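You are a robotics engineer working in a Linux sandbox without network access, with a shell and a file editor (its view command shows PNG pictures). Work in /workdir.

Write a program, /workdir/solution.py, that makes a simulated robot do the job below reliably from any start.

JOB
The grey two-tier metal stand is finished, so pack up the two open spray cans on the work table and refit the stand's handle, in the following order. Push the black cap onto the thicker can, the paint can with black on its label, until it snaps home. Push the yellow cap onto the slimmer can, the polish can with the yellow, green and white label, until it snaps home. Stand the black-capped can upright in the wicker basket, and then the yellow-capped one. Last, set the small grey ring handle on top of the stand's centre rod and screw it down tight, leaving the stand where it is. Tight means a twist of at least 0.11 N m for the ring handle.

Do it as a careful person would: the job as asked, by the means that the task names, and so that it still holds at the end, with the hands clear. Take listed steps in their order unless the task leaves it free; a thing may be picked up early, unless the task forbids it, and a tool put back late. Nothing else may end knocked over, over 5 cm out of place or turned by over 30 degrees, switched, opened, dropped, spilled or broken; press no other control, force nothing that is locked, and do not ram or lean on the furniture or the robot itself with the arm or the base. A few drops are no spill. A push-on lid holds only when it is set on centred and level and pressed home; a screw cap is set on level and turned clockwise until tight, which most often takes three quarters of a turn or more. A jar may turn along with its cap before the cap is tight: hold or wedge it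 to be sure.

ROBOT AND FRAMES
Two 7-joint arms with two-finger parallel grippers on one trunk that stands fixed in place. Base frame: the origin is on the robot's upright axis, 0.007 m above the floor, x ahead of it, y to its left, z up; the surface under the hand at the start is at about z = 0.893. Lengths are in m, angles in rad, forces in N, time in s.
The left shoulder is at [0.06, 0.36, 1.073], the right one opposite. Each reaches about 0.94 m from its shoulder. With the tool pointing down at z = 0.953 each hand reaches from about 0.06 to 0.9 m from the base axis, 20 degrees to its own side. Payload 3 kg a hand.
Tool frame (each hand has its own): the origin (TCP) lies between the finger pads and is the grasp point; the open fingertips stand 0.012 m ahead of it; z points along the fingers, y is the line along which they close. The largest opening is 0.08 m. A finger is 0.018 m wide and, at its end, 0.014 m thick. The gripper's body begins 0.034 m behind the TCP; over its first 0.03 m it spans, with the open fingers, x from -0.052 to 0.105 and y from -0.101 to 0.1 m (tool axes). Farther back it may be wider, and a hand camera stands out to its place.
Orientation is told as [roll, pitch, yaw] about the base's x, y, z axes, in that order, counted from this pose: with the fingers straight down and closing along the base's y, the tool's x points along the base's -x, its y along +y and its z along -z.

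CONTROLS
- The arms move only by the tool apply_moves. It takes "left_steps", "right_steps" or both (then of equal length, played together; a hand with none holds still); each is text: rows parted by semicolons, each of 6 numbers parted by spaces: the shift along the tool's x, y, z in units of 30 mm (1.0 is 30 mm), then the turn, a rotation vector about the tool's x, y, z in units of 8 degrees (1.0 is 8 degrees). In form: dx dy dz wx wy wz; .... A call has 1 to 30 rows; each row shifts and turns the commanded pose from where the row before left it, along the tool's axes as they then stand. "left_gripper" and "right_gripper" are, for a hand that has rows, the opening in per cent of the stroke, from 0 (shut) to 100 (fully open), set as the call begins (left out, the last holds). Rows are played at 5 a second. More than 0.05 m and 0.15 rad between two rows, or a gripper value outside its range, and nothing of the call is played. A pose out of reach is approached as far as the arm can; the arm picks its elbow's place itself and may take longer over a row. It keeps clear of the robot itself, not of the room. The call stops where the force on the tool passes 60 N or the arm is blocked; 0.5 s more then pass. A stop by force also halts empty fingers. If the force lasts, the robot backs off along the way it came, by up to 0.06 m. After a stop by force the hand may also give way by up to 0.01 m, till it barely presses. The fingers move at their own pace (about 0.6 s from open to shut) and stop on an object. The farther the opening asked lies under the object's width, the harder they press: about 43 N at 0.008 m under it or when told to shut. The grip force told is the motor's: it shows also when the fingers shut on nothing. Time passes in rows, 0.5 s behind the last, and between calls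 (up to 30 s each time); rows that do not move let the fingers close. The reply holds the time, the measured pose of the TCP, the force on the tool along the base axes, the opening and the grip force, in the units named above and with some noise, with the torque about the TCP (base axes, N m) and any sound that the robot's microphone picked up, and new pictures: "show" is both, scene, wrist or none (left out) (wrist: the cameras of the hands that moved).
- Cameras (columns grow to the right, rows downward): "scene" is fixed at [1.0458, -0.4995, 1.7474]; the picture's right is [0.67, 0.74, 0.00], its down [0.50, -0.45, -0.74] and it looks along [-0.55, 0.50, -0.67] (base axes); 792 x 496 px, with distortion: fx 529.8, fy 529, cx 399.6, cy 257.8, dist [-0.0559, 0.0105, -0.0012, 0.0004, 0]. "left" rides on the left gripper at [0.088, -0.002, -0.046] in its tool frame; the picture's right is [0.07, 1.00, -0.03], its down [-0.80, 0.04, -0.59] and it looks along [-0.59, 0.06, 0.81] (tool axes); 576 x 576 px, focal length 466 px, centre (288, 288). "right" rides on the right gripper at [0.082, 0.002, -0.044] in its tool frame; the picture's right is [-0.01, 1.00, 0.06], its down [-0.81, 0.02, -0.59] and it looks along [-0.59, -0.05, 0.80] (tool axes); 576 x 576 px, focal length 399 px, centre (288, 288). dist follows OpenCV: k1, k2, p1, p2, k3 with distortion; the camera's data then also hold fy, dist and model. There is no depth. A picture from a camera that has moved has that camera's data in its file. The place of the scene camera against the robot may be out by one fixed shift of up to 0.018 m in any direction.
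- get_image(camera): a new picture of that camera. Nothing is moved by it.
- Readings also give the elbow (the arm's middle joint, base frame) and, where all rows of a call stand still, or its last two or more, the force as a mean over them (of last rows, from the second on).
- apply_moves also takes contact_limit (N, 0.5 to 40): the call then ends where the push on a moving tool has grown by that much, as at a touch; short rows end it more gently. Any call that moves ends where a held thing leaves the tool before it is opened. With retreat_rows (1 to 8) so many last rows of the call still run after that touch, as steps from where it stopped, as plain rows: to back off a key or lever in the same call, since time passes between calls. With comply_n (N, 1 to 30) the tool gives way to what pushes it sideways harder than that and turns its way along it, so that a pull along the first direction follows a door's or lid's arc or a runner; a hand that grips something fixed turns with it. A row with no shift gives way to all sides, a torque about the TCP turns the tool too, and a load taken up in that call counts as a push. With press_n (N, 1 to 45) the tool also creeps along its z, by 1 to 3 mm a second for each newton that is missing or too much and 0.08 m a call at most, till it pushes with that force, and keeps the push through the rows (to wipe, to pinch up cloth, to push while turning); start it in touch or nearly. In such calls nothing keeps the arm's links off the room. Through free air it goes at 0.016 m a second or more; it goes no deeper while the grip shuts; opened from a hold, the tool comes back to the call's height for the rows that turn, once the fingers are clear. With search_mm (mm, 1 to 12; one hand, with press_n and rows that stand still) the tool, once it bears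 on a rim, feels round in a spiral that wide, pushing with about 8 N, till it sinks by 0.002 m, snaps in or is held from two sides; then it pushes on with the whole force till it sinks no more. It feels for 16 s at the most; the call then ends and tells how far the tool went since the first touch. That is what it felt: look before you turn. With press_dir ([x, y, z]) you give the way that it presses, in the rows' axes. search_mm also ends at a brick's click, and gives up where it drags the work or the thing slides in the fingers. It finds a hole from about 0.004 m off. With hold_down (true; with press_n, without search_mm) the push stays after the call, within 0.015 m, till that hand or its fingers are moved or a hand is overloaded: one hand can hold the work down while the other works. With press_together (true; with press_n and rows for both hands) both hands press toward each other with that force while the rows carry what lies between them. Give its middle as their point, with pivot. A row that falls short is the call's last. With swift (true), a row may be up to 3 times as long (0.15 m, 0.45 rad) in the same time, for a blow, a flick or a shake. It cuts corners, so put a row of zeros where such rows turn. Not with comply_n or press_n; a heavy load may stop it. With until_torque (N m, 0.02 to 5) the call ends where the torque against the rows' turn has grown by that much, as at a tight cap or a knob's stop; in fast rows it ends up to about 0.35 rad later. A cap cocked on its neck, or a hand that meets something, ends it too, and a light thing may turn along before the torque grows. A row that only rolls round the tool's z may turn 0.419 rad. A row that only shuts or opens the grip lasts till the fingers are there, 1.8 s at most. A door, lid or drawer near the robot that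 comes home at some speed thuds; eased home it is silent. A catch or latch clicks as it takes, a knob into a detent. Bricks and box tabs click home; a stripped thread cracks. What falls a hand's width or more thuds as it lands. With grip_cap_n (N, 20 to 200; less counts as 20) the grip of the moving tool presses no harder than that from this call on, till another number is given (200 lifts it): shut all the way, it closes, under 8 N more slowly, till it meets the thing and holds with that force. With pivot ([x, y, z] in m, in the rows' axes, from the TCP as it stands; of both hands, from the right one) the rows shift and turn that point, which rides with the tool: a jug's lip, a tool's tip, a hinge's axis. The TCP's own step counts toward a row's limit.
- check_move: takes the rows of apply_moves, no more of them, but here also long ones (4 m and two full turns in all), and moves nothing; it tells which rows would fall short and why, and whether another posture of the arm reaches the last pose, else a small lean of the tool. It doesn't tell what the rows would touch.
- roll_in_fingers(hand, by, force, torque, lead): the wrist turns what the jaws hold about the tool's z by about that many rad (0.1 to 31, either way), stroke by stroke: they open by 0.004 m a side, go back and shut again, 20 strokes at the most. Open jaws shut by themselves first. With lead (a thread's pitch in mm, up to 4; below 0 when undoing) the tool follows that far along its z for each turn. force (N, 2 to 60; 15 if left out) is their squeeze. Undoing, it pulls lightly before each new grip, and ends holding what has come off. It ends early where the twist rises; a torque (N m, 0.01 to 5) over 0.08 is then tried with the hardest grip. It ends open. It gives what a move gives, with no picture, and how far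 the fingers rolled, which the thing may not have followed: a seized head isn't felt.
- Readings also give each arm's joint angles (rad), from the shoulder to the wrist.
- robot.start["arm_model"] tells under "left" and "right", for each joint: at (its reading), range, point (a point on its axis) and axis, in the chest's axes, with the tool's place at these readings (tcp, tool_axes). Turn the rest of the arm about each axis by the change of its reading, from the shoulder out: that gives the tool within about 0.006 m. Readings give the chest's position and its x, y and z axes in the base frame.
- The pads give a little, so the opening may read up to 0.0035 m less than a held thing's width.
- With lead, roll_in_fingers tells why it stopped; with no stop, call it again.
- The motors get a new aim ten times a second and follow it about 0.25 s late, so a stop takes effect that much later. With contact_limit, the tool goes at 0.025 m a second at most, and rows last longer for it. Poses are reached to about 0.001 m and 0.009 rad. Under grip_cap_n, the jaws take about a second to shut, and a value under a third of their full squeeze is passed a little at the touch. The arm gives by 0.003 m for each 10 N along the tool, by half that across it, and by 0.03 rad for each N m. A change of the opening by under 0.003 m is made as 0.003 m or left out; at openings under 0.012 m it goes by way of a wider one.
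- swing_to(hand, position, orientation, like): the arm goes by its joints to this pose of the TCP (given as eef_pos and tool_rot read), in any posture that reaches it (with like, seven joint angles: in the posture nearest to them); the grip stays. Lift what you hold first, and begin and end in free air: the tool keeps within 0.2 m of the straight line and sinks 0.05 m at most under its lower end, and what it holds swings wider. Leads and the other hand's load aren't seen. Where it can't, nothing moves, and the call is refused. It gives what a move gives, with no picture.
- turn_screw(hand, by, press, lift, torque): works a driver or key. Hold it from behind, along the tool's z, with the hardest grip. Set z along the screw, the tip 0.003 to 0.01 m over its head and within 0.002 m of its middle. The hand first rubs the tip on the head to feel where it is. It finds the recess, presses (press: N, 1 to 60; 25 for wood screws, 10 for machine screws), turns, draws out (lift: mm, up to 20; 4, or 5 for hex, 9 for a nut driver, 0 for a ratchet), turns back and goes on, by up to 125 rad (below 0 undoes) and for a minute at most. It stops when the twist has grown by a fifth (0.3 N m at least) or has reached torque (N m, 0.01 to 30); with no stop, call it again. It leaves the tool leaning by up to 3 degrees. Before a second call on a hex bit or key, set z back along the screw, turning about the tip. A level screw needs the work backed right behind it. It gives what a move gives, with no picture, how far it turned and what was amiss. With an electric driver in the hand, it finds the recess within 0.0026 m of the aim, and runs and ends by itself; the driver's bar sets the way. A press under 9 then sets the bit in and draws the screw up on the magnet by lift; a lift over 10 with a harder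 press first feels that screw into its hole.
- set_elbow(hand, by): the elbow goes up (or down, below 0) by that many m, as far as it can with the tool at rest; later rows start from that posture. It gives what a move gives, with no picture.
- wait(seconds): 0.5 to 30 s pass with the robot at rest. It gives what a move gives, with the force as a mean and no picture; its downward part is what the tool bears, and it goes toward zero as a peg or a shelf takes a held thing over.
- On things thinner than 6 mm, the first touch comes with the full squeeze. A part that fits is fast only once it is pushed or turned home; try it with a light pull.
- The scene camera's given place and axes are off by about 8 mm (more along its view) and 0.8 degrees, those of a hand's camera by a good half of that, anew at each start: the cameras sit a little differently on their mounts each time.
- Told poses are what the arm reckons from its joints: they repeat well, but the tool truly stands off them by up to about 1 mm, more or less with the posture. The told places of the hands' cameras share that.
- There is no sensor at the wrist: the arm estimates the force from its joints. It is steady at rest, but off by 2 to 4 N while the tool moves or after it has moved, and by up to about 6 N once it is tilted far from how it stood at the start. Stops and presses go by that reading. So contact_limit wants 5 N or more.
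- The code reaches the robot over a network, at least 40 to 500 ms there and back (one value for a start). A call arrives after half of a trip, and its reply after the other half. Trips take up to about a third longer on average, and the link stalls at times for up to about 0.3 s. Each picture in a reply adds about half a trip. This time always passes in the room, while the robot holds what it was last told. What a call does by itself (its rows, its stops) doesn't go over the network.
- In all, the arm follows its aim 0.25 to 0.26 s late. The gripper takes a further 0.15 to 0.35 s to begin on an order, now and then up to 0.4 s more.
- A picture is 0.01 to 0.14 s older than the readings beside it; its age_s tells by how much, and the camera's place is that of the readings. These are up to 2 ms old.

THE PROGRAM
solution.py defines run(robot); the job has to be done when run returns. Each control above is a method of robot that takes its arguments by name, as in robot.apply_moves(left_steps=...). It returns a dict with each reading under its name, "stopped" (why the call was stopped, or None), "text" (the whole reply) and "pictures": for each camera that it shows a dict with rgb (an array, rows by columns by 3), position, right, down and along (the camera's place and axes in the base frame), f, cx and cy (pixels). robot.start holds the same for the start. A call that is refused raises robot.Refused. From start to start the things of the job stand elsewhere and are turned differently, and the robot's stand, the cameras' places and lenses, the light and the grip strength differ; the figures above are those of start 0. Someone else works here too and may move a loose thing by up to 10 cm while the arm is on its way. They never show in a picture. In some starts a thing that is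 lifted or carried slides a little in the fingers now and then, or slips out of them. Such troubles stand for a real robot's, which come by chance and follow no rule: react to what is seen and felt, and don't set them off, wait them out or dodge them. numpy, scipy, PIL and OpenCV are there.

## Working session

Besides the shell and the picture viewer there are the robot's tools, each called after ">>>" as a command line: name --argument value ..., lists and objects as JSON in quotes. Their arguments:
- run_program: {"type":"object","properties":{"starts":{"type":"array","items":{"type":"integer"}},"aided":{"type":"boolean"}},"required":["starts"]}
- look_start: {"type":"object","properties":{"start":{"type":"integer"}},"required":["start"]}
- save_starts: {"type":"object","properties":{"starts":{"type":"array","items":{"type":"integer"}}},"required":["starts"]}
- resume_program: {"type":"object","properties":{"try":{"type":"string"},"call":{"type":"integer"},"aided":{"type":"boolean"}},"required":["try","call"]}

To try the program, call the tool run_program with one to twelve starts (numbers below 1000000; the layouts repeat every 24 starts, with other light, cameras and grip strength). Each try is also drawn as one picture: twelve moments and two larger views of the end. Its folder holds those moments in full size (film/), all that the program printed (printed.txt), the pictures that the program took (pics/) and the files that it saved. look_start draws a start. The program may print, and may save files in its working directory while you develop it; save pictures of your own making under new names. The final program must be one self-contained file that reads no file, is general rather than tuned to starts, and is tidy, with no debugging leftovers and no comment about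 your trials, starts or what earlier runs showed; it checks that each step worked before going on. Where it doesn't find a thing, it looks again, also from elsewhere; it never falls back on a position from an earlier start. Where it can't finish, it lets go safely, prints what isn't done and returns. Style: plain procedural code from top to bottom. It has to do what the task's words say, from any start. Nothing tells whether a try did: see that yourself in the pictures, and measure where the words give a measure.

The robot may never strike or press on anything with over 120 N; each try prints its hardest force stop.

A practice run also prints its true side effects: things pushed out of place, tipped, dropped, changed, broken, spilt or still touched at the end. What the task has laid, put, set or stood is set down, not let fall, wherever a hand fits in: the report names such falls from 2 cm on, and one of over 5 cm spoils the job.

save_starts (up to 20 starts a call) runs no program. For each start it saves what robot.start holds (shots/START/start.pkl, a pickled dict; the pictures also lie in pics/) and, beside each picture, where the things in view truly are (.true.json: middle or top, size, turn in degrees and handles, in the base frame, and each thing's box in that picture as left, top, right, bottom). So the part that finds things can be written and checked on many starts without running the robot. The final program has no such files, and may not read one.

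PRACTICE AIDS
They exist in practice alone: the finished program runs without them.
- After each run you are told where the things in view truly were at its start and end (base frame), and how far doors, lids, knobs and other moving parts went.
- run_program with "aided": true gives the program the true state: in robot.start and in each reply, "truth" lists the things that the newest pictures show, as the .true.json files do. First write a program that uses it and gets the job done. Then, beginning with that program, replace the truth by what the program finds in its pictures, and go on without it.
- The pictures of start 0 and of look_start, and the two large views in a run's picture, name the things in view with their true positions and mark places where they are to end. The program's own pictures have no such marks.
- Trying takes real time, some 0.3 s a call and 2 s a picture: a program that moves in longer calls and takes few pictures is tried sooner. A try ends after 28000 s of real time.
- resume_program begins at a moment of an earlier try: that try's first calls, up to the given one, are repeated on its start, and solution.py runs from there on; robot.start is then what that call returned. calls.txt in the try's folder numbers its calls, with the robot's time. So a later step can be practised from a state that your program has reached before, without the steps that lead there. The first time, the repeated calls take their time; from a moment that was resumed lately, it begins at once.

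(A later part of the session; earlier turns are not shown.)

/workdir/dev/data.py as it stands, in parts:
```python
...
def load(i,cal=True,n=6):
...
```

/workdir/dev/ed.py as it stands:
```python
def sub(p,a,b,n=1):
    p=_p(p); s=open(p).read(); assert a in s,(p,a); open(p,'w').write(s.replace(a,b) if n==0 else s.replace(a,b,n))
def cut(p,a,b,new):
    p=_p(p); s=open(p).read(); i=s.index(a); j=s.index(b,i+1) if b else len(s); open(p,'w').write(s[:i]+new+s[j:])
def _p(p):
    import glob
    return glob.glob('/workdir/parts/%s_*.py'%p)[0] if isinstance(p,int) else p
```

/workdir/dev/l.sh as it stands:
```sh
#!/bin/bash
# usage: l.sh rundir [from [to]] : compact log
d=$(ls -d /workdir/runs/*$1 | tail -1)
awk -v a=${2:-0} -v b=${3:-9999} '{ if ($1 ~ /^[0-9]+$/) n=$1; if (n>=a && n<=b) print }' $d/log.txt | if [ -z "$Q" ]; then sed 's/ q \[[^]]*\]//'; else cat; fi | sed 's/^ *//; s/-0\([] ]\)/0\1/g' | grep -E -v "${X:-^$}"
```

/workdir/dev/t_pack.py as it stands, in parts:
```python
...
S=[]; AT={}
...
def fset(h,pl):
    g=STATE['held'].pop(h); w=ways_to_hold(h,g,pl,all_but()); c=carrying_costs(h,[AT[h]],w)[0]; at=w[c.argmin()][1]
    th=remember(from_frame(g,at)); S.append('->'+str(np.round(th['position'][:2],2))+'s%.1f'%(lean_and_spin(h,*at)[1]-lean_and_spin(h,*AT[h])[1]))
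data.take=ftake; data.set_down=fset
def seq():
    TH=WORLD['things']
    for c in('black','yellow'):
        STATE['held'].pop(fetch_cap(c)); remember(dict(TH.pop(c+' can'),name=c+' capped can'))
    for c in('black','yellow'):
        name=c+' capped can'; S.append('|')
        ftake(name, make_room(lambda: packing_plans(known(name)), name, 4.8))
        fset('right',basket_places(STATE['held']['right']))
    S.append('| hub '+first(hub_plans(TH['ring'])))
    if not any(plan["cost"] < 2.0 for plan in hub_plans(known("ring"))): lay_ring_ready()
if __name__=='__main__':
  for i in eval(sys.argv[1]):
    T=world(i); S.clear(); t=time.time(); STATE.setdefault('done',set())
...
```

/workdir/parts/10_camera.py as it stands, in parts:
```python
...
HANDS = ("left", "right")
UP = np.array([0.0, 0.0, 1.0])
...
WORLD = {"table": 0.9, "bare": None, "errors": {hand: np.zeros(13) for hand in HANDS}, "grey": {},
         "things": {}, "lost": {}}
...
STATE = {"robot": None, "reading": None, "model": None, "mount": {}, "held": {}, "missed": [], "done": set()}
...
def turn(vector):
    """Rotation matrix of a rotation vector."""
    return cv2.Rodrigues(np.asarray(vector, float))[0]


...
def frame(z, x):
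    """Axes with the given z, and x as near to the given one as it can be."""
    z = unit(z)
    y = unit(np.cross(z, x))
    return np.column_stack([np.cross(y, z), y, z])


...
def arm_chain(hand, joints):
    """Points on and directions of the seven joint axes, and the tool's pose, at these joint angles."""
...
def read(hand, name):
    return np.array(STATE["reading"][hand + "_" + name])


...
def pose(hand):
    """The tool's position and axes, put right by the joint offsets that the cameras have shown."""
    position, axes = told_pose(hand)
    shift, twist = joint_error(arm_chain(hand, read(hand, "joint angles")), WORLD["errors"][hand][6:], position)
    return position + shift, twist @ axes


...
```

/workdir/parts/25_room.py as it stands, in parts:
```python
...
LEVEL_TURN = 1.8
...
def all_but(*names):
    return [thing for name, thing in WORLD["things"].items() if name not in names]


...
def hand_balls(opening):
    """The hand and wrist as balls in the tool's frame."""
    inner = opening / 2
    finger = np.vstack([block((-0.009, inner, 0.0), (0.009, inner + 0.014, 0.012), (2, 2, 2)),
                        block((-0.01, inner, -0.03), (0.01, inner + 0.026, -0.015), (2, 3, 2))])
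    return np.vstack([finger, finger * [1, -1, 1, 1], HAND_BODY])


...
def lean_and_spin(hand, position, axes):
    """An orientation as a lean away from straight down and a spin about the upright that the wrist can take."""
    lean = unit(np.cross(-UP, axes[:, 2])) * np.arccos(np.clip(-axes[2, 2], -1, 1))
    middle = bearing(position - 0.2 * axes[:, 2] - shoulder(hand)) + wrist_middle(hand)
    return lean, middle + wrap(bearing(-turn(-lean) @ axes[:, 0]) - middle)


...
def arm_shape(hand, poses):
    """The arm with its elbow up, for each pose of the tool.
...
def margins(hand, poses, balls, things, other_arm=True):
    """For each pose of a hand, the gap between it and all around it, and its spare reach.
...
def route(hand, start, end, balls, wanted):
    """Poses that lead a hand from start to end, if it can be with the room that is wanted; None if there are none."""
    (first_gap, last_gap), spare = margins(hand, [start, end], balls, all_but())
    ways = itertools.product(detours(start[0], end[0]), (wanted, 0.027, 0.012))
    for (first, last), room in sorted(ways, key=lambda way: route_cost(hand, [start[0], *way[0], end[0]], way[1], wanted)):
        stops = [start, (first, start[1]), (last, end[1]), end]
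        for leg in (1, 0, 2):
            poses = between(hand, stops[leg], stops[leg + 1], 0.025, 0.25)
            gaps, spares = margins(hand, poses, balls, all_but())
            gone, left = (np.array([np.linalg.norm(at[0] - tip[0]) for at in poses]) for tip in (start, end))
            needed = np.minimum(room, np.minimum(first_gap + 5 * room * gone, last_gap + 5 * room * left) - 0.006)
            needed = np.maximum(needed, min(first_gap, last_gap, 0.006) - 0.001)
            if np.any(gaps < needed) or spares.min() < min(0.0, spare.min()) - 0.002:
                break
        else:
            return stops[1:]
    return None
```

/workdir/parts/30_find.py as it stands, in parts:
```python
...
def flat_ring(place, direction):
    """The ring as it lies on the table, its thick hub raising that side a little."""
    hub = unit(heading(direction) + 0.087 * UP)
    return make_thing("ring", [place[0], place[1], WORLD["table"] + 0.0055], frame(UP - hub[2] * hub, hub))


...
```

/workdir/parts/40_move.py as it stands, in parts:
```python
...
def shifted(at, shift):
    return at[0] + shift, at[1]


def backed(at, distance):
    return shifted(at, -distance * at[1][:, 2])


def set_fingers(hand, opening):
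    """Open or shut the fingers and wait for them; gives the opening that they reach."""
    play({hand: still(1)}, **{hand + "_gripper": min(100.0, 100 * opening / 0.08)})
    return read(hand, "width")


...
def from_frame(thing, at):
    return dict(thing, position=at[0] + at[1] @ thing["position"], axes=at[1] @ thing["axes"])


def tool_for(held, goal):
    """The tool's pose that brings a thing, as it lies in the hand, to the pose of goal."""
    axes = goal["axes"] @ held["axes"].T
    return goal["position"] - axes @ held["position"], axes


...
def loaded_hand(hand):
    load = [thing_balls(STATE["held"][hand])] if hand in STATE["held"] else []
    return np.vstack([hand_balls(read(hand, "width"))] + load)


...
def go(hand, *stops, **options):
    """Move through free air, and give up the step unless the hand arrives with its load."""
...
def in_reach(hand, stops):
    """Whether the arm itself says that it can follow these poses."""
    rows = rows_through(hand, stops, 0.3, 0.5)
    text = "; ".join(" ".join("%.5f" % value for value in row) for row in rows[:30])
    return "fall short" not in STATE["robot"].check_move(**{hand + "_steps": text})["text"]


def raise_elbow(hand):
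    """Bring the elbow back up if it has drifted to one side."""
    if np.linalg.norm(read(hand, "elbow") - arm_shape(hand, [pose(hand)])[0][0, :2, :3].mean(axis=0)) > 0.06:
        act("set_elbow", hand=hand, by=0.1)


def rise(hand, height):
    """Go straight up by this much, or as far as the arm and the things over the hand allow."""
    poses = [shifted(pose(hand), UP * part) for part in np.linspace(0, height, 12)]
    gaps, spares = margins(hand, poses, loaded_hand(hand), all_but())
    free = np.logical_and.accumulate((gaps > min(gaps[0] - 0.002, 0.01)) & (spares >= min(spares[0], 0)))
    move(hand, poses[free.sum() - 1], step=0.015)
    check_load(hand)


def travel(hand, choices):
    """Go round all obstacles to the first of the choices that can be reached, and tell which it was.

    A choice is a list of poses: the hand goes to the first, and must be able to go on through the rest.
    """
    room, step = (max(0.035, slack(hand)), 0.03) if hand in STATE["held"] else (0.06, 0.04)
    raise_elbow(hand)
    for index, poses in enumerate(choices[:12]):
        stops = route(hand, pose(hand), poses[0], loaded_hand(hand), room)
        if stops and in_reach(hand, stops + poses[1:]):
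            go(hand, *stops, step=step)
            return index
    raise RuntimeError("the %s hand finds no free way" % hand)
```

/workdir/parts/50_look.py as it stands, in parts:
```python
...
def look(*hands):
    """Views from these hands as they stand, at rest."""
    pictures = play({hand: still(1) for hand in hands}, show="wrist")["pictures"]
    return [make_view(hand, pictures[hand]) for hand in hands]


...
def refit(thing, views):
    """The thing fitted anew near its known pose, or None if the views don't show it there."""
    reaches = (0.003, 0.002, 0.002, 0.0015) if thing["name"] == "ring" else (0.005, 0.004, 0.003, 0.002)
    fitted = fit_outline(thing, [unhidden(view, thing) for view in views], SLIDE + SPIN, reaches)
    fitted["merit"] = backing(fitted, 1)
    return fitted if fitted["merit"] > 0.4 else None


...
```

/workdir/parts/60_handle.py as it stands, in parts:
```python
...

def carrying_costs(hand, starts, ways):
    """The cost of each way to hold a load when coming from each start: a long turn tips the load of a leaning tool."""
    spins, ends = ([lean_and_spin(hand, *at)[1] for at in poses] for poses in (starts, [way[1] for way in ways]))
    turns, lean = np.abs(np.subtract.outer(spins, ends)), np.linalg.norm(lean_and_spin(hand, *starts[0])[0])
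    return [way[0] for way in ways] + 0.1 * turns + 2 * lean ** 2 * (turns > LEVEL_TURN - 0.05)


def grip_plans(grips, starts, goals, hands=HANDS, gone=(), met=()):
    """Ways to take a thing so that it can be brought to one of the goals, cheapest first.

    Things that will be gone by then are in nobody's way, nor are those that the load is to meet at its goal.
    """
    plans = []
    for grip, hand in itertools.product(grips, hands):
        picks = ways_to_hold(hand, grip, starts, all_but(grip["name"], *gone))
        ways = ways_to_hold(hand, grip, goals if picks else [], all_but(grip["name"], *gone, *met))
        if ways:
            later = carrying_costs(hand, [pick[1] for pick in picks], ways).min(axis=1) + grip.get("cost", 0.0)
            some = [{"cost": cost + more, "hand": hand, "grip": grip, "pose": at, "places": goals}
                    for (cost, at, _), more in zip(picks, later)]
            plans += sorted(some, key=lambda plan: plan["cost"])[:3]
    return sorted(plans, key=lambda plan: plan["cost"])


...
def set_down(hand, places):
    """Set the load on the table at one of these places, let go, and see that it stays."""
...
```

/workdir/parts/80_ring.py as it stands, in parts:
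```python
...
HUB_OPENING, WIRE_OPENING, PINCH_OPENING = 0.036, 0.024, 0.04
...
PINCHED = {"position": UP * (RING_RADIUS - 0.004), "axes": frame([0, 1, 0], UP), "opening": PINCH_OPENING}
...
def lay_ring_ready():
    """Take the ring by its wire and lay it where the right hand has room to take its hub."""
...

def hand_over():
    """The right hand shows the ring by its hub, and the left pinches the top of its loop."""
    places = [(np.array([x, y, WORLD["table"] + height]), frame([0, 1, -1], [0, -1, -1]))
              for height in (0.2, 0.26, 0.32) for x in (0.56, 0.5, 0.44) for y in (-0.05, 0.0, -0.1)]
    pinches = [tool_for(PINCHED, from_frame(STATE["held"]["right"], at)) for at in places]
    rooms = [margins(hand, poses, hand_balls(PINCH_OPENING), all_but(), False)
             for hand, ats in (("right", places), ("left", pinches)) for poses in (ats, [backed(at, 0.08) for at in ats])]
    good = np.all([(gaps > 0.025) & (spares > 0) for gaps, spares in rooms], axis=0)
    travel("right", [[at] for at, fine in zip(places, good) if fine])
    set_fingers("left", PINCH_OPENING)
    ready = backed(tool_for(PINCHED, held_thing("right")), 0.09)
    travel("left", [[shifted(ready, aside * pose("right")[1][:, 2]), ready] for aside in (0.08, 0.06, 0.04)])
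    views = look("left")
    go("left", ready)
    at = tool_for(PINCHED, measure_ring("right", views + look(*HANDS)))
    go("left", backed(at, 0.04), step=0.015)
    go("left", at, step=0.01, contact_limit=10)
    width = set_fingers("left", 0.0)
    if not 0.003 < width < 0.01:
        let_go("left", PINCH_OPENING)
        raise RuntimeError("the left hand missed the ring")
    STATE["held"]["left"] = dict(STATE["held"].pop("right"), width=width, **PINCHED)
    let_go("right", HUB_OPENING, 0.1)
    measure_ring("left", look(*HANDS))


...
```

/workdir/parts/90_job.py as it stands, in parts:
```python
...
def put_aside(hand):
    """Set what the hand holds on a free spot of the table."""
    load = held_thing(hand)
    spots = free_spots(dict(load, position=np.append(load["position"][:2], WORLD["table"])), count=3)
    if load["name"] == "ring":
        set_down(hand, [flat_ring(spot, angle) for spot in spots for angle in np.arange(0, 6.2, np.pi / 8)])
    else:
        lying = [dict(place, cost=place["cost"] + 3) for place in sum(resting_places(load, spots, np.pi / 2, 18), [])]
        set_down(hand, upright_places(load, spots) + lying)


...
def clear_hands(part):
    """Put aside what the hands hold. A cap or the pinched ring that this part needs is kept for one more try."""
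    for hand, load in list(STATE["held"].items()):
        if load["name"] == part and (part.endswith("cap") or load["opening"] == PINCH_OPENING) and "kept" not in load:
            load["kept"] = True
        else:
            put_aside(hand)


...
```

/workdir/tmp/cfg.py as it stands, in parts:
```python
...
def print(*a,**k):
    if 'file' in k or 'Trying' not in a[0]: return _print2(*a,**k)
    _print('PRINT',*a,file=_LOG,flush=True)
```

```bash
cd /workdir/dev && for s in 86 88; do echo == $s; n=$(grep -m1 "hand_over" ../runs/036_start$s/log.txt | awk '{print $1}'); Q=1 ./l.sh 036_start$s $n $((n+24)) | cut -c1-200; done
```

```text
== 86
179 t446 raise_elbow<travel<hand_over r [482 93 924] [0 0 7] F [0 2 0] Tz-0.02 w14.5 q [-19 -4 26 19 3 8 5] right hand out of reach, approached as far as the arm can: row 1
181 t451 go<travel<hand_over r [559 -50 1097] [0 -45 90] F [1 1 0] Tz0.03 w14.5 q [-19 0 23 22 9 9 -17]
182 t453 set_fingers<hand_over<fit_ring l [342 414 1397] [0 0 0] F [0 0 -1] Tz0.14 w39.6 q [-2 -6 0 18 0 20 -2]
184 t460 go<travel<hand_over l [546 143 1151] [47 -8 -172] F [-3 3 -1] Tz0.37 w39.6 q [7 -2 -4 22 8 11 -31]
185 t461 go<travel<hand_over l [560 124 1134] [50 0 180] F [-3 2 -1] Tz0.59 w39.6 q [7 -1 -4 22 9 11 -34]
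186 t462 look<hand_over<fit_ring l [560 124 1134] [50 0 180] F [-3 2 -1] Tz0.63 w39.6 q [7 -1 -5 22 9 11 -34]
187 t464 go<hand_over<fit_ring l [559 67 1190] [50 0 179] F [-2 4 -2] Tz0.38 w39.6 q [7 -1 -4 21 9 11 -32]
188 t465 look<hand_over<fit_ring r [558 -51 1097] [0 -45 90] F [0 0 0] Tz0.08 w14.5 q [-19 0 23 22 9 9 -17]
measure_ring: [-37.9 -0.0 9.8] sup [0.75 0.61] | ring [558 -17 1118] m-1.00 s1.000 err[0.3 2.1 0.7] tilt 50.1/50 (2.4s)
189 t469 go<hand_over<fit_ring l [559 30 1157] [50 0 180] F [-2 3 0] Tz0.44 w39.6 q [8 -1 -3 21 10 10 -33]
190 t472 go<hand_over<fit_ring l [558 -1 1131] [50 0 180] F [-2 4 0] Tz0.40 w39.6 q [8 0 -3 21 11 9 -33]
191 t473 set_fingers<hand_over<fit_ring l [558 -1 1131] [50 0 180] F [-2 4 0] Tz0.37 w5.6 q [8 0 -3 21 11 9 -33]
192 t475 set_fingers<let_go<hand_over r [558 -51 1097] [0 -45 90] F [0 0 0] Tz0.11 w35.6 q [-19 0 23 22 9 9 -17]
193 t476 let_go<hand_over<fit_ring r [558 -65 1111] [0 -45 90] F [2 0 0] Tz0.02 w35.6 q [-19 1 23 22 9 9 -17]
194 t478 let_go<hand_over<fit_ring r [558 -122 1168] [0 -45 90] F [1 1 -1] Tz0.09 w35.6 q [-20 2 23 21 7 10 -16]
195 t479 look<hand_over<fit_ring r [558 -122 1168] [0 -45 90] F [1 1 -1] Tz0.10 w35.6 q [-20 2 23 21 7 10 -16]
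measure_ring: [0.5 0.0 20.0] sup [0.54 0.75] | ring [558 -16 1118] m-1.00 s1.000 err[0.2 2.1 0.9] tilt 50.2/51 
197 t488 go<travel<set_ring_on l [630 128 1279] [-3 -7 -63] F [0 1 0] Tz0.11 w5.3 q [8 2 -5 13 2 16 -8]
198 t490 go<travel<set_ring_on l [644 295 1289] [0 0 -42] F [1 -1 0] Tz0.26 w5.3 q [7 2 -6 13 1 17 -7]
200 t494 go<travel<point_camera r [536 125 1354] [-12 -36 70] F [2 1 1] Tz-0.03 w35.6 q [-17 -1 24 15 2 9 -4]
201 t496 look<set_ring_on<fit_ring r [536 127 1353] [-12 -36 70] F [1 0 2] Tz-0.04 w35.6 q [-17 -1 24 15 2 9 -4]
measure_ring: [0.5 0.0 20.4] sup [0.46 0.75] | ring [644 296 1269] m-1.00 s1.000 err[-0.3 0.0 1.0] tilt 0.2/1 
backing: stand 0.39 
PRINT Trying again, since the stand is not where it should be.
203 t502 go<travel<point_camera r [312 121 1310] [29 -9 -9] F [0 0 0] Tz-0.01 w35.6 q [-13 4 25 20 -3 10 14]
== 88
199 t451 go<travel<hand_over r [560 -52 1102] [0 -45 90] F [1 -3 -2] Tz0.34 w14.7 q [-1 0 5 21 10 9 -18]
200 t453 set_fingers<hand_over<fit_ring l [339 413 1403] [0 0 0] F [-1 2 -1] Tz0.03 w40.0 q [4 -7 -3 18 -2 20 1]
201 t454 raise_elbow<travel<hand_over l [340 413 1403] [0 0 0] F [-2 1 -1] Tz0.02 w40.0 q [2 -7 -2 18 -1 20 0] left hand out of reach, approached as far as the arm can: row 1
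203 t461 go<travel<hand_over l [546 142 1155] [46 -8 -172] F [-2 1 1] Tz0.29 w40.0 q [15 -5 -11 22 4 9 -28]
204 t462 go<travel<hand_over l [559 122 1139] [49 0 -179] F [-4 -2 2] Tz0.61 w40.0 q [16 -5 -12 22 4 8 -30]
205 t463 look<hand_over<fit_ring l [559 122 1139] [49 0 -179] F [-4 -3 2] Tz0.66 w40.0 q [16 -5 -12 22 4 8 -30]
206 t464 go<hand_over<fit_ring l [560 68 1195] [50 0 179] F [-1 0 -1] Tz0.14 w40.0 q [17 -5 -12 21 5 8 -29]
207 t465 look<hand_over<fit_ring r [560 -51 1102] [0 -45 90] F [-1 -3 -2] Tz-0.09 w14.7 q [-1 0 5 21 10 9 -18]
measure_ring: [-37.6 -0.0 7.1] sup [0.77 0.73] | ring [560 -19 1124] m-1.00 s1.000 err[-1.3 -0.0 1.0] tilt 49.7/50 (2.4s)
208 t469 go<hand_over<fit_ring l [560 27 1164] [50 0 -180] F [-2 -1 -1] Tz0.29 w40.0 q [19 -4 -14 21 5 7 -30]
209 t472 go<hand_over<fit_ring l [559 -3 1138] [50 0 -180] F [-1 0 1] Tz0.12 w40.0 q [21 -4 -15 21 6 7 -30]
210 t473 set_fingers<hand_over<fit_ring l [559 -3 1138] [50 0 180] F [-3 -2 0] Tz0.17 w5.5 q [21 -4 -15 21 6 7 -30]
211 t474 set_fingers<let_go<hand_over r [560 -51 1102] [0 -45 90] F [0 -3 -1] Tz0.08 w35.7 q [-1 0 5 21 10 9 -18]
212 t476 let_go<hand_over<fit_ring r [560 -66 1116] [0 -45 90] F [2 -2 -2] Tz0.13 w35.7 q [-1 -1 5 21 10 10 -17]
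213 t478 let_go<hand_over<fit_ring r [560 -122 1172] [0 -45 90] F [2 -1 -3] Tz0.21 w35.7 q [-2 -1 4 21 9 12 -17]
214 t479 look<hand_over<fit_ring r [560 -122 1172] [0 -45 90] F [2 -1 -3] Tz0.19 w35.7 q [-2 -1 4 21 9 12 -17]
measure_ring: [0.5 -0.0 21.0] sup [0.64 0.79] | ring [559 -20 1124] m-1.00 s1.000 err[-0.8 -0.6 0.9] tilt 49.8/49 
215 t481 raise_elbow<travel<set_ring_on l [559 -3 1138] [50 0 180] F [-1 0 1] Tz0.19 w5.5 q [21 -2 -15 21 8 8 -32] left hand out of reach, approached as far as the arm can: row 1
217 t488 go<travel<set_ring_on l [631 128 1285] [-4 -7 -61] F [-2 2 -2] Tz0.12 w5.5 q [26 -4 -20 13 -2 16 -5]
218 t491 go<travel<set_ring_on l [627 316 1293] [0 0 -40] F [-1 0 -2] Tz0.08 w5.5 q [21 -2 -19 14 -2 17 -5]
220 t494 go<travel<point_camera r [522 146 1364] [-12 -37 75] F [1 -4 -1] Tz0.20 w35.7 q [0 1 8 15 0 9 -4]
221 t495 look<set_ring_on<fit_ring r [522 146 1364] [-12 -38 75] F [1 -4 -1] Tz0.20 w35.7 q [0 1 8 15 0 9 -4]
measure_ring: [2.0 -0.0 21.7] sup [0.35 0.63] | ring [627 317 1271] m-1.00 s1.000 err[-0.5 0.6 -0.6] tilt 0.1/1 
backing: stand 0.43 
remember: stand [631 318 903] m0.43 s1.000 err[-13.4 -3.1 0.6] tilt 0.0/0 
222 t498 go<set_ring_on<fit_ring l [633 316 1278] [0 0 -40] F [-2 3 -1] Tz0.10 w5.5 q [21 -2 -19 14 -2 16 -5]
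223 t501 touch_down<set_ring_on<fit_ring l [631 317 1255] [0 0 -40] F [-1 1 0] Tz0.17 w5.5 q [21 -1 -19 15 -1 16 -5]
```

```bash
cd /workdir/dev && cat tr.py; for s in 86 87 88; do python3 tr.py 036_start$s stand | tail -8; done; python3 tr.py 035_start70 stand | tail -8
```

```text
# usage: tr.py run name... : the true poses at each picture
from pv import *
last=None
for f in sorted(glob.glob(rundir(sys.argv[1])+'/p*.pkl')):
    r=pickle.load(open(f,'rb'))['reading']; T=truths([r])
    s=' | '.join('%s %s y%s t%s'%(n,np.round(1e3*np.array(T[n].get('centre',T[n].get('top')))).astype(int),T[n].get('yaw'),T[n].get('tilt')) for n in sys.argv[2:] if n in T)
    if s and s!=last: print(f[-7:-4],'t%.0f'%r['t'],s); last=s
001 t1 stand [ 643  297 1047] y-5.0 t0
186 t462 stand [ 661  299 1047] y-1.0 t0
226 t539 stand [ 660  299 1051] y-1.0 t0
001 t1 stand [ 532  328 1042] y90.0 t0
257 t643 stand [ 542  371 1042] y102.0 t0
298 t724 stand [ 543  371 1046] y102.0 t0
001 t1 stand [ 628  316 1052] y9.0 t0
205 t463 stand [ 644  321 1052] y12.0 t0
001 t1 stand [ 613  339 1056] y3.0 t0
473 t1048 stand [ 622  347 1056] y4.0 t0
537 t1175 stand [ 625  350 1056] y4.0 t0
577 t1251 stand [ 626  350 1060] y4.0 t0
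```

```bash
cd /workdir/dev && grep -h "remember: stand" ../runs/03[3-6]*/log.txt | awk '{print $6}' | sort | uniq -c | awk '{printf "%s:%s ",$2,$1}'; echo; n=$(grep -m1 "take<set_in_basket" ../runs/036_start78/log.txt | awk '{print $1}'); Q=1 ./l.sh 036_start78 $((n-4)) $((n+45)) | cut -c1-210 | uniq | head -56
```

```text
m0.43:1 m0.70:1 m0.76:1 m0.77:2 m0.78:3 m0.79:2 m0.80:5 m0.81:5 m0.82:8 m0.83:4 m0.84:4 m0.85:3 m0.86:3 m0.87:3 m0.88:2 m0.89:2 m0.93:4 m0.94:2 m0.97:1 
89 t205 go<travel<take r [548 -249 1302] [-51 40 96] F [1 -1 -1] Tz-0.14 w79.7 q [-3 -7 5 24 -6 5 -14]
90 t210 go<travel<take r [790 -32 1063] [-1 84 159] F [1 -1 0] Tz0.19 w79.7 q [-18 -11 19 16 -10 4 -10]
91 t212 look<take<take r [790 -33 1062] [-1 84 159] F [1 -1 0] Tz0.17 w79.7 q [-18 -11 19 16 -10 4 -10]
remember: black capped can [876 -65 905] m0.66 s1.074 err[-0.4 0.2 0.0] tilt 0.0/0 
92 t213 go<take<take r [804 -40 1060] [0 84 160] F [1 0 0] Tz-0.11 w79.7 q [-18 -11 19 15 -10 3 -10]
93 t217 take<take<set_in_basket r [870 -64 1052] [4 84 165] F [0 1 -1] Tz-0.25 w79.7 q [-21 -12 20 13 -9 3 -11]
94 t218 set_fingers<take<take r [870 -64 1052] [5 84 166] F [0 1 -1] Tz-0.18 w69.8 q [-21 -12 20 13 -9 3 -11]
95 t220 go<take<take r [870 -64 1066] [-2 84 158] F [1 1 -12] Tz-0.21 w69.8 q [-21 -11 20 13 -9 3 -11]
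96 t222 raise_elbow<travel<hover r [870 -64 1067] [-1 84 160] F [0 0 -11] Tz-0.12 w69.8 q [-25 -8 28 12 -17 7 -10] right hand out of reach, approached as far as the arm can: row 1
route:  (3.0s)
98 t231 go<travel<hover r [664 -291 1161] [1 81 -143] F [0 1 -10] Tz-0.09 w69.8 q [-14 12 16 20 -25 0 -19]
100 t235 go<travel<point_camera l [554 -24 1281] [6 -30 -67] F [0 4 -3] Tz-0.09 w79.6 q [-1 -1 7 18 3 10 -7]
101 t236 look<watch<set_in_basket r [665 -291 1161] [1 81 -143] F [0 1 -12] Tz-0.09 w69.8 q [-14 12 16 20 -25 0 -19]
measure_load: [-146.4 0.0 21.4] sup 0 | black capped can [664 -292 1013] m-1.00 s1.074 err[0.9 0.9 0.1] tilt 2.8/3 
102 t239 touch_down<set_in_basket<pack_can r [666 -298 1165] [6 82 -139] F [0 1 -11] Tz-0.28 w69.8 q [-14 12 16 20 -25 0 -19] the right forearm leant on something, up to 86 N hardest press of base, trunk or arm
103 t240 check_load<touch_down<set_in_basket r [666 -298 1166] [6 82 -139] F [0 1 -11] Tz-0.27 w69.8 q [-14 12 16 20 -25 0 -19] hardest press of base, trunk or arm so far: 84 N stops so far: 1
104 t242 touch_down<set_in_basket<pack_can r [668 -300 1153] [10 82 -135] F [1 0 -12] Tz0.13 w69.8 q [-14 12 16 20 -25 0 -19] the right forearm leant on something, up to 67 N hardest press of base, trunk or arm
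105 t243 check_load<touch_down<set_in_basket r [668 -299 1153] [10 82 -135] F [0 0 -11] Tz0.14 w69.8 q [-14 12 16 20 -25 0 -19] the right forearm leant on something, up to 28 N hardest press of base, trunk or a
106 t244 touch_down<set_in_basket<pack_can r [669 -301 1154] [15 82 -131] F [1 0 -11] Tz-0.06 w69.8 q [-14 12 16 20 -26 0 -19] the right forearm leant on something, up to 65 N hardest press of base, trunk or ar
107 t245 check_load<touch_down<set_in_basket r [669 -301 1154] [15 82 -131] F [1 0 -11] Tz-0.06 w69.8 q [-14 12 16 20 -26 0 -19] the right forearm leant on something, up to 19 N hardest press of base, trunk or 
108 t247 rise<set_in_basket<pack_can r [670 -301 1254] [14 82 -131] F [0 1 -11] Tz-0.31 w69.8 q [-15 9 16 19 -22 -2 -19] the right forearm leant on something, up to 18 N hardest press of base, trunk or arm so f
PRINT Trying again, since the black capped can did not come to stand on the basket's floor.
109 t249 raise_elbow<travel<hover r [669 -301 1253] [14 82 -131] F [1 0 -11] Tz-0.02 w69.8 q [-14 9 17 19 -26 -2 -15] right hand out of reach, approached as far as the arm can: row 1 hardest press of base, trun
route: NO (8.5s)
route: NO (8.3s)
route: NO (8.1s)
route: NO (8.3s)
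route: NO (7.4s)
route: NO (7.1s)
route: NO (7.9s)
route:  (4.9s)
111 t285 go<travel<hover r [696 -60 1074] [-1 84 169] F [1 0 -12] Tz0.05 w69.8 q [-19 -4 24 20 -20 7 -6] hardest press of base, trunk or arm so far: 84 N stops so far: 3
112 t286 touch_down<set_down<put_aside r [697 -59 1064] [4 84 174] F [1 0 -11] Tz0.16 w69.8 q [-19 -4 24 20 -20 7 -6] hardest press of base, trunk or arm so far: 84 N stops so far: 3
113 t288 touch_down<set_down<put_aside r [697 -60 1052] [0 84 170] F [2 0 -9] Tz0.08 w69.8 q [-19 -4 24 20 -20 7 -6] hardest press of base, trunk or arm so far: 84 N stops so far: 3 STOP 8 (right hand): touch
114 t290 check_load<touch_down<set_down r [696 -60 1052] [0 84 170] F [2 0 -10] Tz0.02 w69.8 q [-19 -4 24 20 -20 7 -6] hardest press of base, trunk or arm so far: 84 N stops so far: 3
remember: black capped can [702 -60 905] m-1.00 s1.074 err[35.0 230.3 -107.7] tilt 0.1/3 
115 t292 set_fingers<let_go<set_down r [697 -59 1051] [0 84 170] F [1 1 1] Tz-0.10 w79.9 q [-19 -4 24 20 -20 7 -6] hardest press of base, trunk or arm so far: 84 N stops so far: 3
116 t293 let_go<set_down<put_aside r [677 -56 1054] [0 84 170] F [1 0 -1] Tz-0.07 w79.9 q [-19 -4 24 20 -20 8 -6] hardest press of base, trunk or arm so far: 84 N stops so far: 3
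117 t295 let_go<set_down<put_aside r [618 -46 1060] [0 84 170] F [1 1 0] Tz-0.34 w79.9 q [-17 -2 24 22 -20 9 -6] hardest press of base, trunk or arm so far: 84 N stops so far: 3
remember: black capped can [702 -60 905] m-1.00 s1.074 err[35.1 230.0 -108.0] tilt 0.0/3 
118 t296 look<set_down<put_aside r [618 -45 1060] [0 84 170] F [2 1 0] Tz-0.37 w79.9 q [-17 -2 24 22 -20 9 -6] hardest press of base, trunk or arm so far: 84 N stops so far: 3
remember: black capped can [700 -58 905] m0.77 s1.074 err[-0.9 1.1 0.0] tilt 0.0/0 
120 t300 go<travel<park l [340 414 1404] [0 0 0] F [0 2 -2] Tz-0.03 w79.6 q [-5 -6 1 18 1 20 -3] hardest press of base, trunk or arm so far: 84 N stops so far: 3
122 t307 go<travel<point_camera r [521 -105 1247] [7 54 101] F [0 1 -1] Tz0.12 w79.9 q [-16 -4 22 14 -5 20 -12] hardest press of base, trunk or arm so far: 84 N stops so far: 3
123 t308 go<travel<point_camera r [611 -216 1268] [7 54 101] F [0 1 -1] Tz0.13 w79.9 q [-18 -4 21 14 -6 18 -14] hardest press of base, trunk or arm so far: 84 N stops so far: 3
124 t309 look<measure_basket<set_in_basket r [611 -217 1268] [7 54 101] F [0 0 -1] Tz0.13 w79.9 q [-18 -4 21 14 -6 18 -14] hardest press of base, trunk or arm so far: 84 N stops so far: 3
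125 t310 raise_elbow<travel<point_camera r [611 -217 1268] [7 54 101] F [0 0 -1] Tz0.10 w79.9 q [-20 -3 24 14 -7 18 -14] right hand out of reach, approached as far as the arm can: row 1 hardest press of base, t
127 t313 go<travel<point_camera r [627 -363 1287] [4 21 99] F [0 1 -1] Tz-0.01 w79.9 q [-22 -1 23 14 -3 17 -17] hardest press of base, trunk or arm so far: 84 N stops so far: 3
128 t314 look<measure_basket<set_in_basket r [627 -364 1287] [4 22 100] F [-1 1 -1] Tz0.00 w79.9 q [-22 -1 23 14 -3 17 -17] hardest press of base, trunk or arm so far: 84 N stops so far: 3
130 t317 go<travel<point_camera r [545 -392 1298] [4 12 40] F [1 0 0] Tz0.20 w79.9 q [-22 1 23 15 -1 19 -7] hardest press of base, trunk or arm so far: 84 N stops so far: 3
131 t318 look<measure_basket<set_in_basket r [545 -392 1298] [4 12 40] F [1 1 0] Tz0.20 w79.9 q [-22 1 23 15 -1 19 -7] hardest press of base, trunk or arm so far: 84 N stops so far: 3
133 t322 go<travel<point_camera r [534 -274 1298] [-3 12 -25] F [-1 0 -1] Tz0.26 w79.9 q [-21 1 23 15 0 19 6] hardest press of base, trunk or arm so far: 84 N stops so far: 3
134 t322 look<measure_basket<set_in_basket r [534 -274 1298] [-3 12 -25] F [-1 0 -1] Tz0.25 w79.9 q [-21 1 23 15 0 19 6] hardest press of base, trunk or arm so far: 84 N stops so far: 3
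remember: basket [610 -327 905] m1.00 s1.024 err[0.7 -0.1 0.2] tilt 0.0/0 
take black capped can r c3.3 t-84 r c3.8 t-84
136 t330 go<travel<take r [508 -48 1165] [-45 19 75] F [0 2 0] Tz-0.17 w79.9 q [-15 2 24 21 -10 13 -2] hardest press of base, trunk or arm so far: 84 N stops so far: 3
```

```bash
cd /workdir/dev && cat > t_elb.py <<'EOF'
from pv import *
import re
R=[]
for d in sorted(glob.glob('/workdir/runs/03[56]*')):
    for l in open(d+'/log.txt'):
        m=re.match(r'\s*(\d+) t\d+ (look<\S+)',l)
        if not m or not re.search('take|watch|set_down|hand_over',m.group(2)): continue
        p=pickle.load(open('%s/p%03d.pkl'%(d,int(m.group(1))),'rb')); WORLD.update(p['world']); STATE.update(p['state'],reading=p['reading'])
        for h in HANDS:
            at=pose(h); B,(tw,be,sp),spare=arm_shape(h,[at]); q=read(h,'joint angles'); P=arm_chain(h,q)[0]
            e=read(h,'elbow')-B[0,:2,:3].mean(0); w=P[5]-B[0,3,:3]
            R.append((d[-11:],m.group(1),m.group(2)[5:],h[0],np.degrees(np.arccos(-at[1][2,2])),tw[0],be[0],q,e,w))
pickle.dump(R,open('/workdir/tmp/elb.pkl','wb'))
print(len(R),np.percentile([np.linalg.norm(r[8]) for r in R],[50,90,99]),np.percentile([np.linalg.norm(r[9]) for r in R],[50,90,99]))
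for r in R:
    if np.linalg.norm(r[8])>0.14 or np.linalg.norm(r[9])>0.045: print(*r[:4],'t%.0f tw%.1f b%.1f'%r[4:7],np.round(r[7],1),np.round(r[8]*100),np.round(r[9]*100))
print(STATE['model']['right']['range'])
EOF
python3 t_elb.py | sed 's/  */ /g'
```

```text
552 [0.0204 0.0747 0.239 ] [0.0047 0.0179 0.0606]
035_start70 473 hand_over<fit_ring r t45 tw1.0 b0.9 [-1.2 0.5 1.7 2.2 0.3 0.7 -1.3] [ 6. -13. -4.] [ 0. -2. -2.]
035_start70 475 hand_over<fit_ring r t45 tw1.0 b0.9 [-1.2 0.5 1.7 2.2 0.3 0.7 -1.3] [ 6. -13. -4.] [ 0. -2. -2.]
035_start70 482 hand_over<fit_ring r t45 tw0.9 b1.1 [-1.5 0.6 1.9 2.1 0.2 0.9 -1.3] [ 5. -15. -4.] [ 0. -2. -2.]
035_start75 119 watch<set_cap_on l t103 tw1.6 b1.8 [-0.3 -1.1 1.6 2.4 -1. 0.9 -0.6] [-26. -4. -16.] [-0. 1. -1.]
035_start75 242 take<take r t72 tw-1.0 b1.9 [-1.3 -1. 1.9 1.6 -0.3 1.5 -1.3] [-13. 9. -8.] [-2. 0. -3.]
035_start75 458 hand_over<fit_ring l t50 tw-1.0 b1.1 [ 1.7 -0.6 -1.3 2.2 0.4 0.8 -3. ] [ 5. 15. -4.] [-0. 2. -2.]
035_start75 460 hand_over<fit_ring l t50 tw-1.0 b1.1 [ 1.7 -0.5 -1.2 2.1 0.4 0.8 -2.9] [ 6. 12. -3.] [ 0. 2. -2.]
036_start78 91 take<take r t84 tw-1.9 b1.0 [-1.8 -1.1 1.9 1.6 -1. 0.4 -1. ] [-8. 13. -8.] [-0. -0. -0.]
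036_start78 101 watch<set_in_basket r t81 tw2.1 b0.7 [-1.4 1.2 1.6 2. -2.5 -0. -1.9] [ 8. -28. -20.] [ 8. -13. -7.]
036_start78 148 watch<set_in_basket r t81 tw2.1 b0.7 [-1.4 1.2 1.6 2. -2.5 -0. -1.9] [ 8. -28. -20.] [ 8. -14. -7.]
036_start79 53 watch<set_cap_on l t39 tw0.6 b0.9 [ 0. -1. 0.7 2.7 0.2 0.8 0.4] [-12. -16. -6.] [-3. -4. -2.]
036_start79 171 hand_over<fit_ring l t50 tw-1.0 b1.2 [ 1.4 -1.1 -1.1 2.6 -0.1 0.8 -2.6] [ 10. 26. -13.] [ 1. 4. -5.]
036_start79 173 hand_over<fit_ring l t50 tw-1.0 b1.1 [ 1.5 -1. -1. 2.5 -0.1 0.8 -2.5] [ 13. 22. -10.] [ 2. 4. -5.]
036_start79 180 hand_over<fit_ring l t50 tw-1.1 b0.9 [ 1.7 -0.9 -1.1 2.6 -0.1 0.5 -2.5] [13. 18. -9.] [ 2. 4. -5.]
036_start82 77 set_down<make_room r t82 tw2.0 b1.0 [-1. 0.7 1.4 2.1 1.7 0.4 0.6] [ 4. -16. -6.] [ 2. -1. 1.]
036_start83 151 watch<set_in_basket r t71 tw-1.6 b0.4 [ 0.1 0.1 -0.5 1.9 -1.8 0.3 -1.2] [ 0. 1. -0.] [ 2. -1. 6.]
036_start86 25 set_down<make_room r t45 tw0.9 b1.0 [-1.1 0.7 1.3 1.8 0. 0.8 -1.2] [ 0. -16. -6.] [-1. -3. -3.]
036_start87 89 watch<set_in_basket l t29 tw0.1 b1.3 [ 0.5 -0.9 0.3 2.2 0.3 1.3 -0.3] [-11. -9. -2.] [-2. -2. -0.]
036_start87 164 watch<set_in_basket l t30 tw0.3 b1.1 [-0.1 -0.9 0.9 1.9 0.7 1.3 0.3] [-19. -12. -8.] [-5. -3. -1.]
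036_start88 148 watch<set_in_basket l t35 tw0.3 b1.0 [-0.2 -0.7 1. 1.8 0.6 1.1 0.4] [-15. -9. -5.] [-4. -2. -1.]
036_start88 205 hand_over<fit_ring l t49 tw-1.0 b1.1 [ 1.6 -0.5 -1.2 2.2 0.4 0.8 -3. ] [ 4. 14. -4.] [-0. 2. -2.]
036_start89 242 watch<set_in_basket l t37 tw0.3 b0.9 [-0.2 -0.8 0.9 2. 0.7 1.1 0.4] [-18. -13. -8.] [-5. -3. -1.]
[[-2.8623 2.8623]
 [-1.7279 1.7279]
 [-2.8623 2.8623]
 [ 0.1047 3.0369]
 [-2.8623 2.8623]
 [-0.576 3.1241]
 [-3.6477 2.0769]]
```

```bash
cd /workdir/dev && cat > e_.py <<'EOF'
from ed import *
cut(80,'def hand_over():','''    at = tool_for(PINCHED, measure_ring''','''def pinch_approach(at):
    """Where the left hand looks at the ring from aside, waits, and pinches it, with the right hand at this pose."""
    pinch = tool_for(PINCHED, from_frame(STATE["held"]["right"], at))
    return [shifted(backed(pinch, 0.09), 0.08 * at[1][:, 2]), backed(pinch, 0.09), pinch]


def meeting_places():
    """Poses of the right hand, low and well over the table first, at which both hands have room for the ring."""
    spots = sorted(itertools.product((0.6, 0.55, 0.5, 0.45), (0.0, -0.05, -0.1, -0.15), (0.2, 0.24, 0.28, 0.34)),
                   key=lambda spot: abs(spot[0] - 0.57) + 0.2 * abs(spot[1] + 0.05) + spot[2])
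    places = [(spot + UP * WORLD["table"], frame([0, 1, -1], [0, -1, -1])) for spot in spots]
    rooms = [np.hstack([margins(hand, poses, hand_balls(PINCH_OPENING), all_but(), False) for hand, poses in
                        (("right", [at, backed(at, 0.1)]), ("left", pinch_approach(at)))]) for at in places]
    return [at for at, (gaps, spares) in zip(places, rooms) if gaps.min() > 0.03 and spares.min() > 0]


def hand_over():
    """The right hand shows the ring by its hub, and the left pinches the top of its loop."""
    travel("right", [[at] for at in meeting_places()])
    set_fingers("left", PINCH_OPENING)
    aside, ready, _ = pinch_approach(pose("right"))
    travel("left", [[aside, ready]])
    views = look("left")
    go("left", ready)
''')
sub(25,'''    ways = itertools.product(detours''','''    if last_gap < -0.003:
        return None
    ways = itertools.product(detours''')
cut(60,'def carrying_costs','def grip_plans','''def carrying_costs(hand, starts, ways):
    """The cost of each way to hold a load when coming from each start.

    A long turn tips the load of a leaning tool, and the wrist can't twist from far on one side to far on the other.
    """
    both = (starts, [way[1] for way in ways])
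    turns = np.abs(np.subtract.outer(*[[lean_and_spin(hand, *at)[1] for at in poses] for poses in both]))
    twists = np.abs(np.subtract.outer(*[arm_shape(hand, poses)[1][0] for poses in both]))
    lean = np.linalg.norm(lean_and_spin(hand, *starts[0])[0])
    tipped = 2 * lean ** 2 * (turns > LEVEL_TURN - 0.05)
    return [way[0] for way in ways] + 0.1 * turns + tipped + 4 * np.maximum(twists - 2.6, 0)


''')
cut(40,'''    for index, poses in enumerate(choices[:12]):''',None,'''    for index, poses in enumerate(choices[:8]):
        stops = route(hand, pose(hand), poses[0], loaded_hand(hand), room)
        if stops and in_reach(hand, stops + poses[1:]):
            go(hand, *stops, step=step)
            if len(poses) > 1:
                check_posture(hand)
            return index
    STATE["missed"] += [(hand, poses[0]) for poses in choices[:1]]
    raise RuntimeError("the %s hand finds no free way" % hand)


''')
sub(40,'def rise(hand','''def check_posture(hand):
    """Give up the step if the wrist can't be brought to where it is planned to be, since it might hit something."""
    for _ in range(2):
        wrist = arm_chain(hand, read(hand, "joint angles"))[0][5]
        if np.linalg.norm(wrist - arm_shape(hand, [pose(hand)])[0][0, 3, :3] - UP * 0.02) < 0.07:
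            return
        raise_elbow(hand)
    STATE["missed"].append((hand, pose(hand)))
    raise RuntimeError("the %s arm has got into an awkward posture" % hand)


def rise(hand''')
sub(50,'''fitted["merit"] > 0.4 else''','''fitted["merit"] > (0.6 if thing["name"] == "stand" else 0.4) else''')
sub(90,'''        set_down(hand, [flat_ring(spot, angle) for spot in spots for angle in np.arange(0, 6.2, np.pi / 8)])
''','''        flat = [flat_ring(spot, angle) for spot in spots for angle in np.arange(0, 6.2, np.pi / 8)]
        on_hub = [dict(ring, position=ring["position"] + UP * 0.04, axes=ring["axes"] @ turn([0, 1.3, 0]), cost=3.0)
                  for ring in flat]
        set_down(hand, flat + on_hub)
''')
sub(90,'''is kept for one more try."""
    for hand, load in list(STATE["held"].items()):
        if load["name"] == part and (part.endswith("cap") or load["opening"] == PINCH_OPENING) and "kept" not in load:
            load["kept"] = True
        else:
            put_aside(hand)
''','''is kept for two more tries."""
    for hand, load in list(STATE["held"].items()):
        load["kept"] = load.get("kept", 0) + 1
        if load["name"] != part or load["kept"] > 2 or not (part.endswith("cap") or load["opening"] == PINCH_OPENING):
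            put_aside(hand)
''')
sub('/workdir/dev/t_pack.py',"""'s%.1f'%(lean_and_spin(h,*at)[1]-lean_and_spin(h,*AT[h])[1]))""","""' tw%.1f>%.1f b%.1f>%.1f'%tuple(np.ravel(arm_shape(h,[AT[h],at])[1][:2])))""")
sub('/workdir/dev/t_pack.py',"""lay_ring_ready()
""","""lay_ring_ready()
    m=meeting_places(); S.append('meet%d %s'%(len(m),m[0][0]-UP*WORLD['table']))
""")
EOF
python3 e_.py; (python3 t_pack.py "range(12)" > ../tmp/a.txt &  python3 t_pack.py "range(36,48)" > ../tmp/b.txt; wait); cat ../tmp/a.txt ../tmp/b.txt | sed 's/->\[[^]]*\] //g; s/| hub.*meet/| meet/; s/ \+/ /g'
```

```text
Traceback (most recent call last):
  File "/workdir/dev/t_pack.py", line 27, in <module>
    try: seq()
         ~~~^^
  File "/workdir/dev/t_pack.py", line 23, in seq
    m=meeting_places(); S.append('meet%d %s'%(len(m),m[0][0]-UP*WORLD['table']))
  File "/workdir/parts/80_ring.py", line 60, in meeting_places
    (("right", [at, backed(at, 0.1)]), ("left", pinch_approach(at)))]) for at in places]
                                                ~~~~~~~~~~~~~~^^^^
  File "/workdir/parts/80_ring.py", line 50, in pinch_approach
    pinch = tool_for(PINCHED, from_frame(STATE["held"]["right"], at))
                                         ~~~~~~~~~~~~~^^^^^^^^^
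KeyError: 'right'
Traceback (most recent call last):
  File "/workdir/dev/t_pack.py", line 27, in <module>
    try: seq()
         ~~~^^
  File "/workdir/dev/t_pack.py", line 23, in seq
    m=meeting_places(); S.append('meet%d %s'%(len(m),m[0][0]-UP*WORLD['table']))
  File "/workdir/parts/80_ring.py", line 60, in meeting_places
    (("right", [at, backed(at, 0.1)]), ("left", pinch_approach(at)))]) for at in places]
                                                ~~~~~~~~~~~~~~^^^^
  File "/workdir/parts/80_ring.py", line 50, in pinch_approach
    pinch = tool_for(PINCHED, from_frame(STATE["held"]["right"], at))
                                         ~~~~~~~~~~~~~^^^^^^^^^
KeyError: 'right'
```

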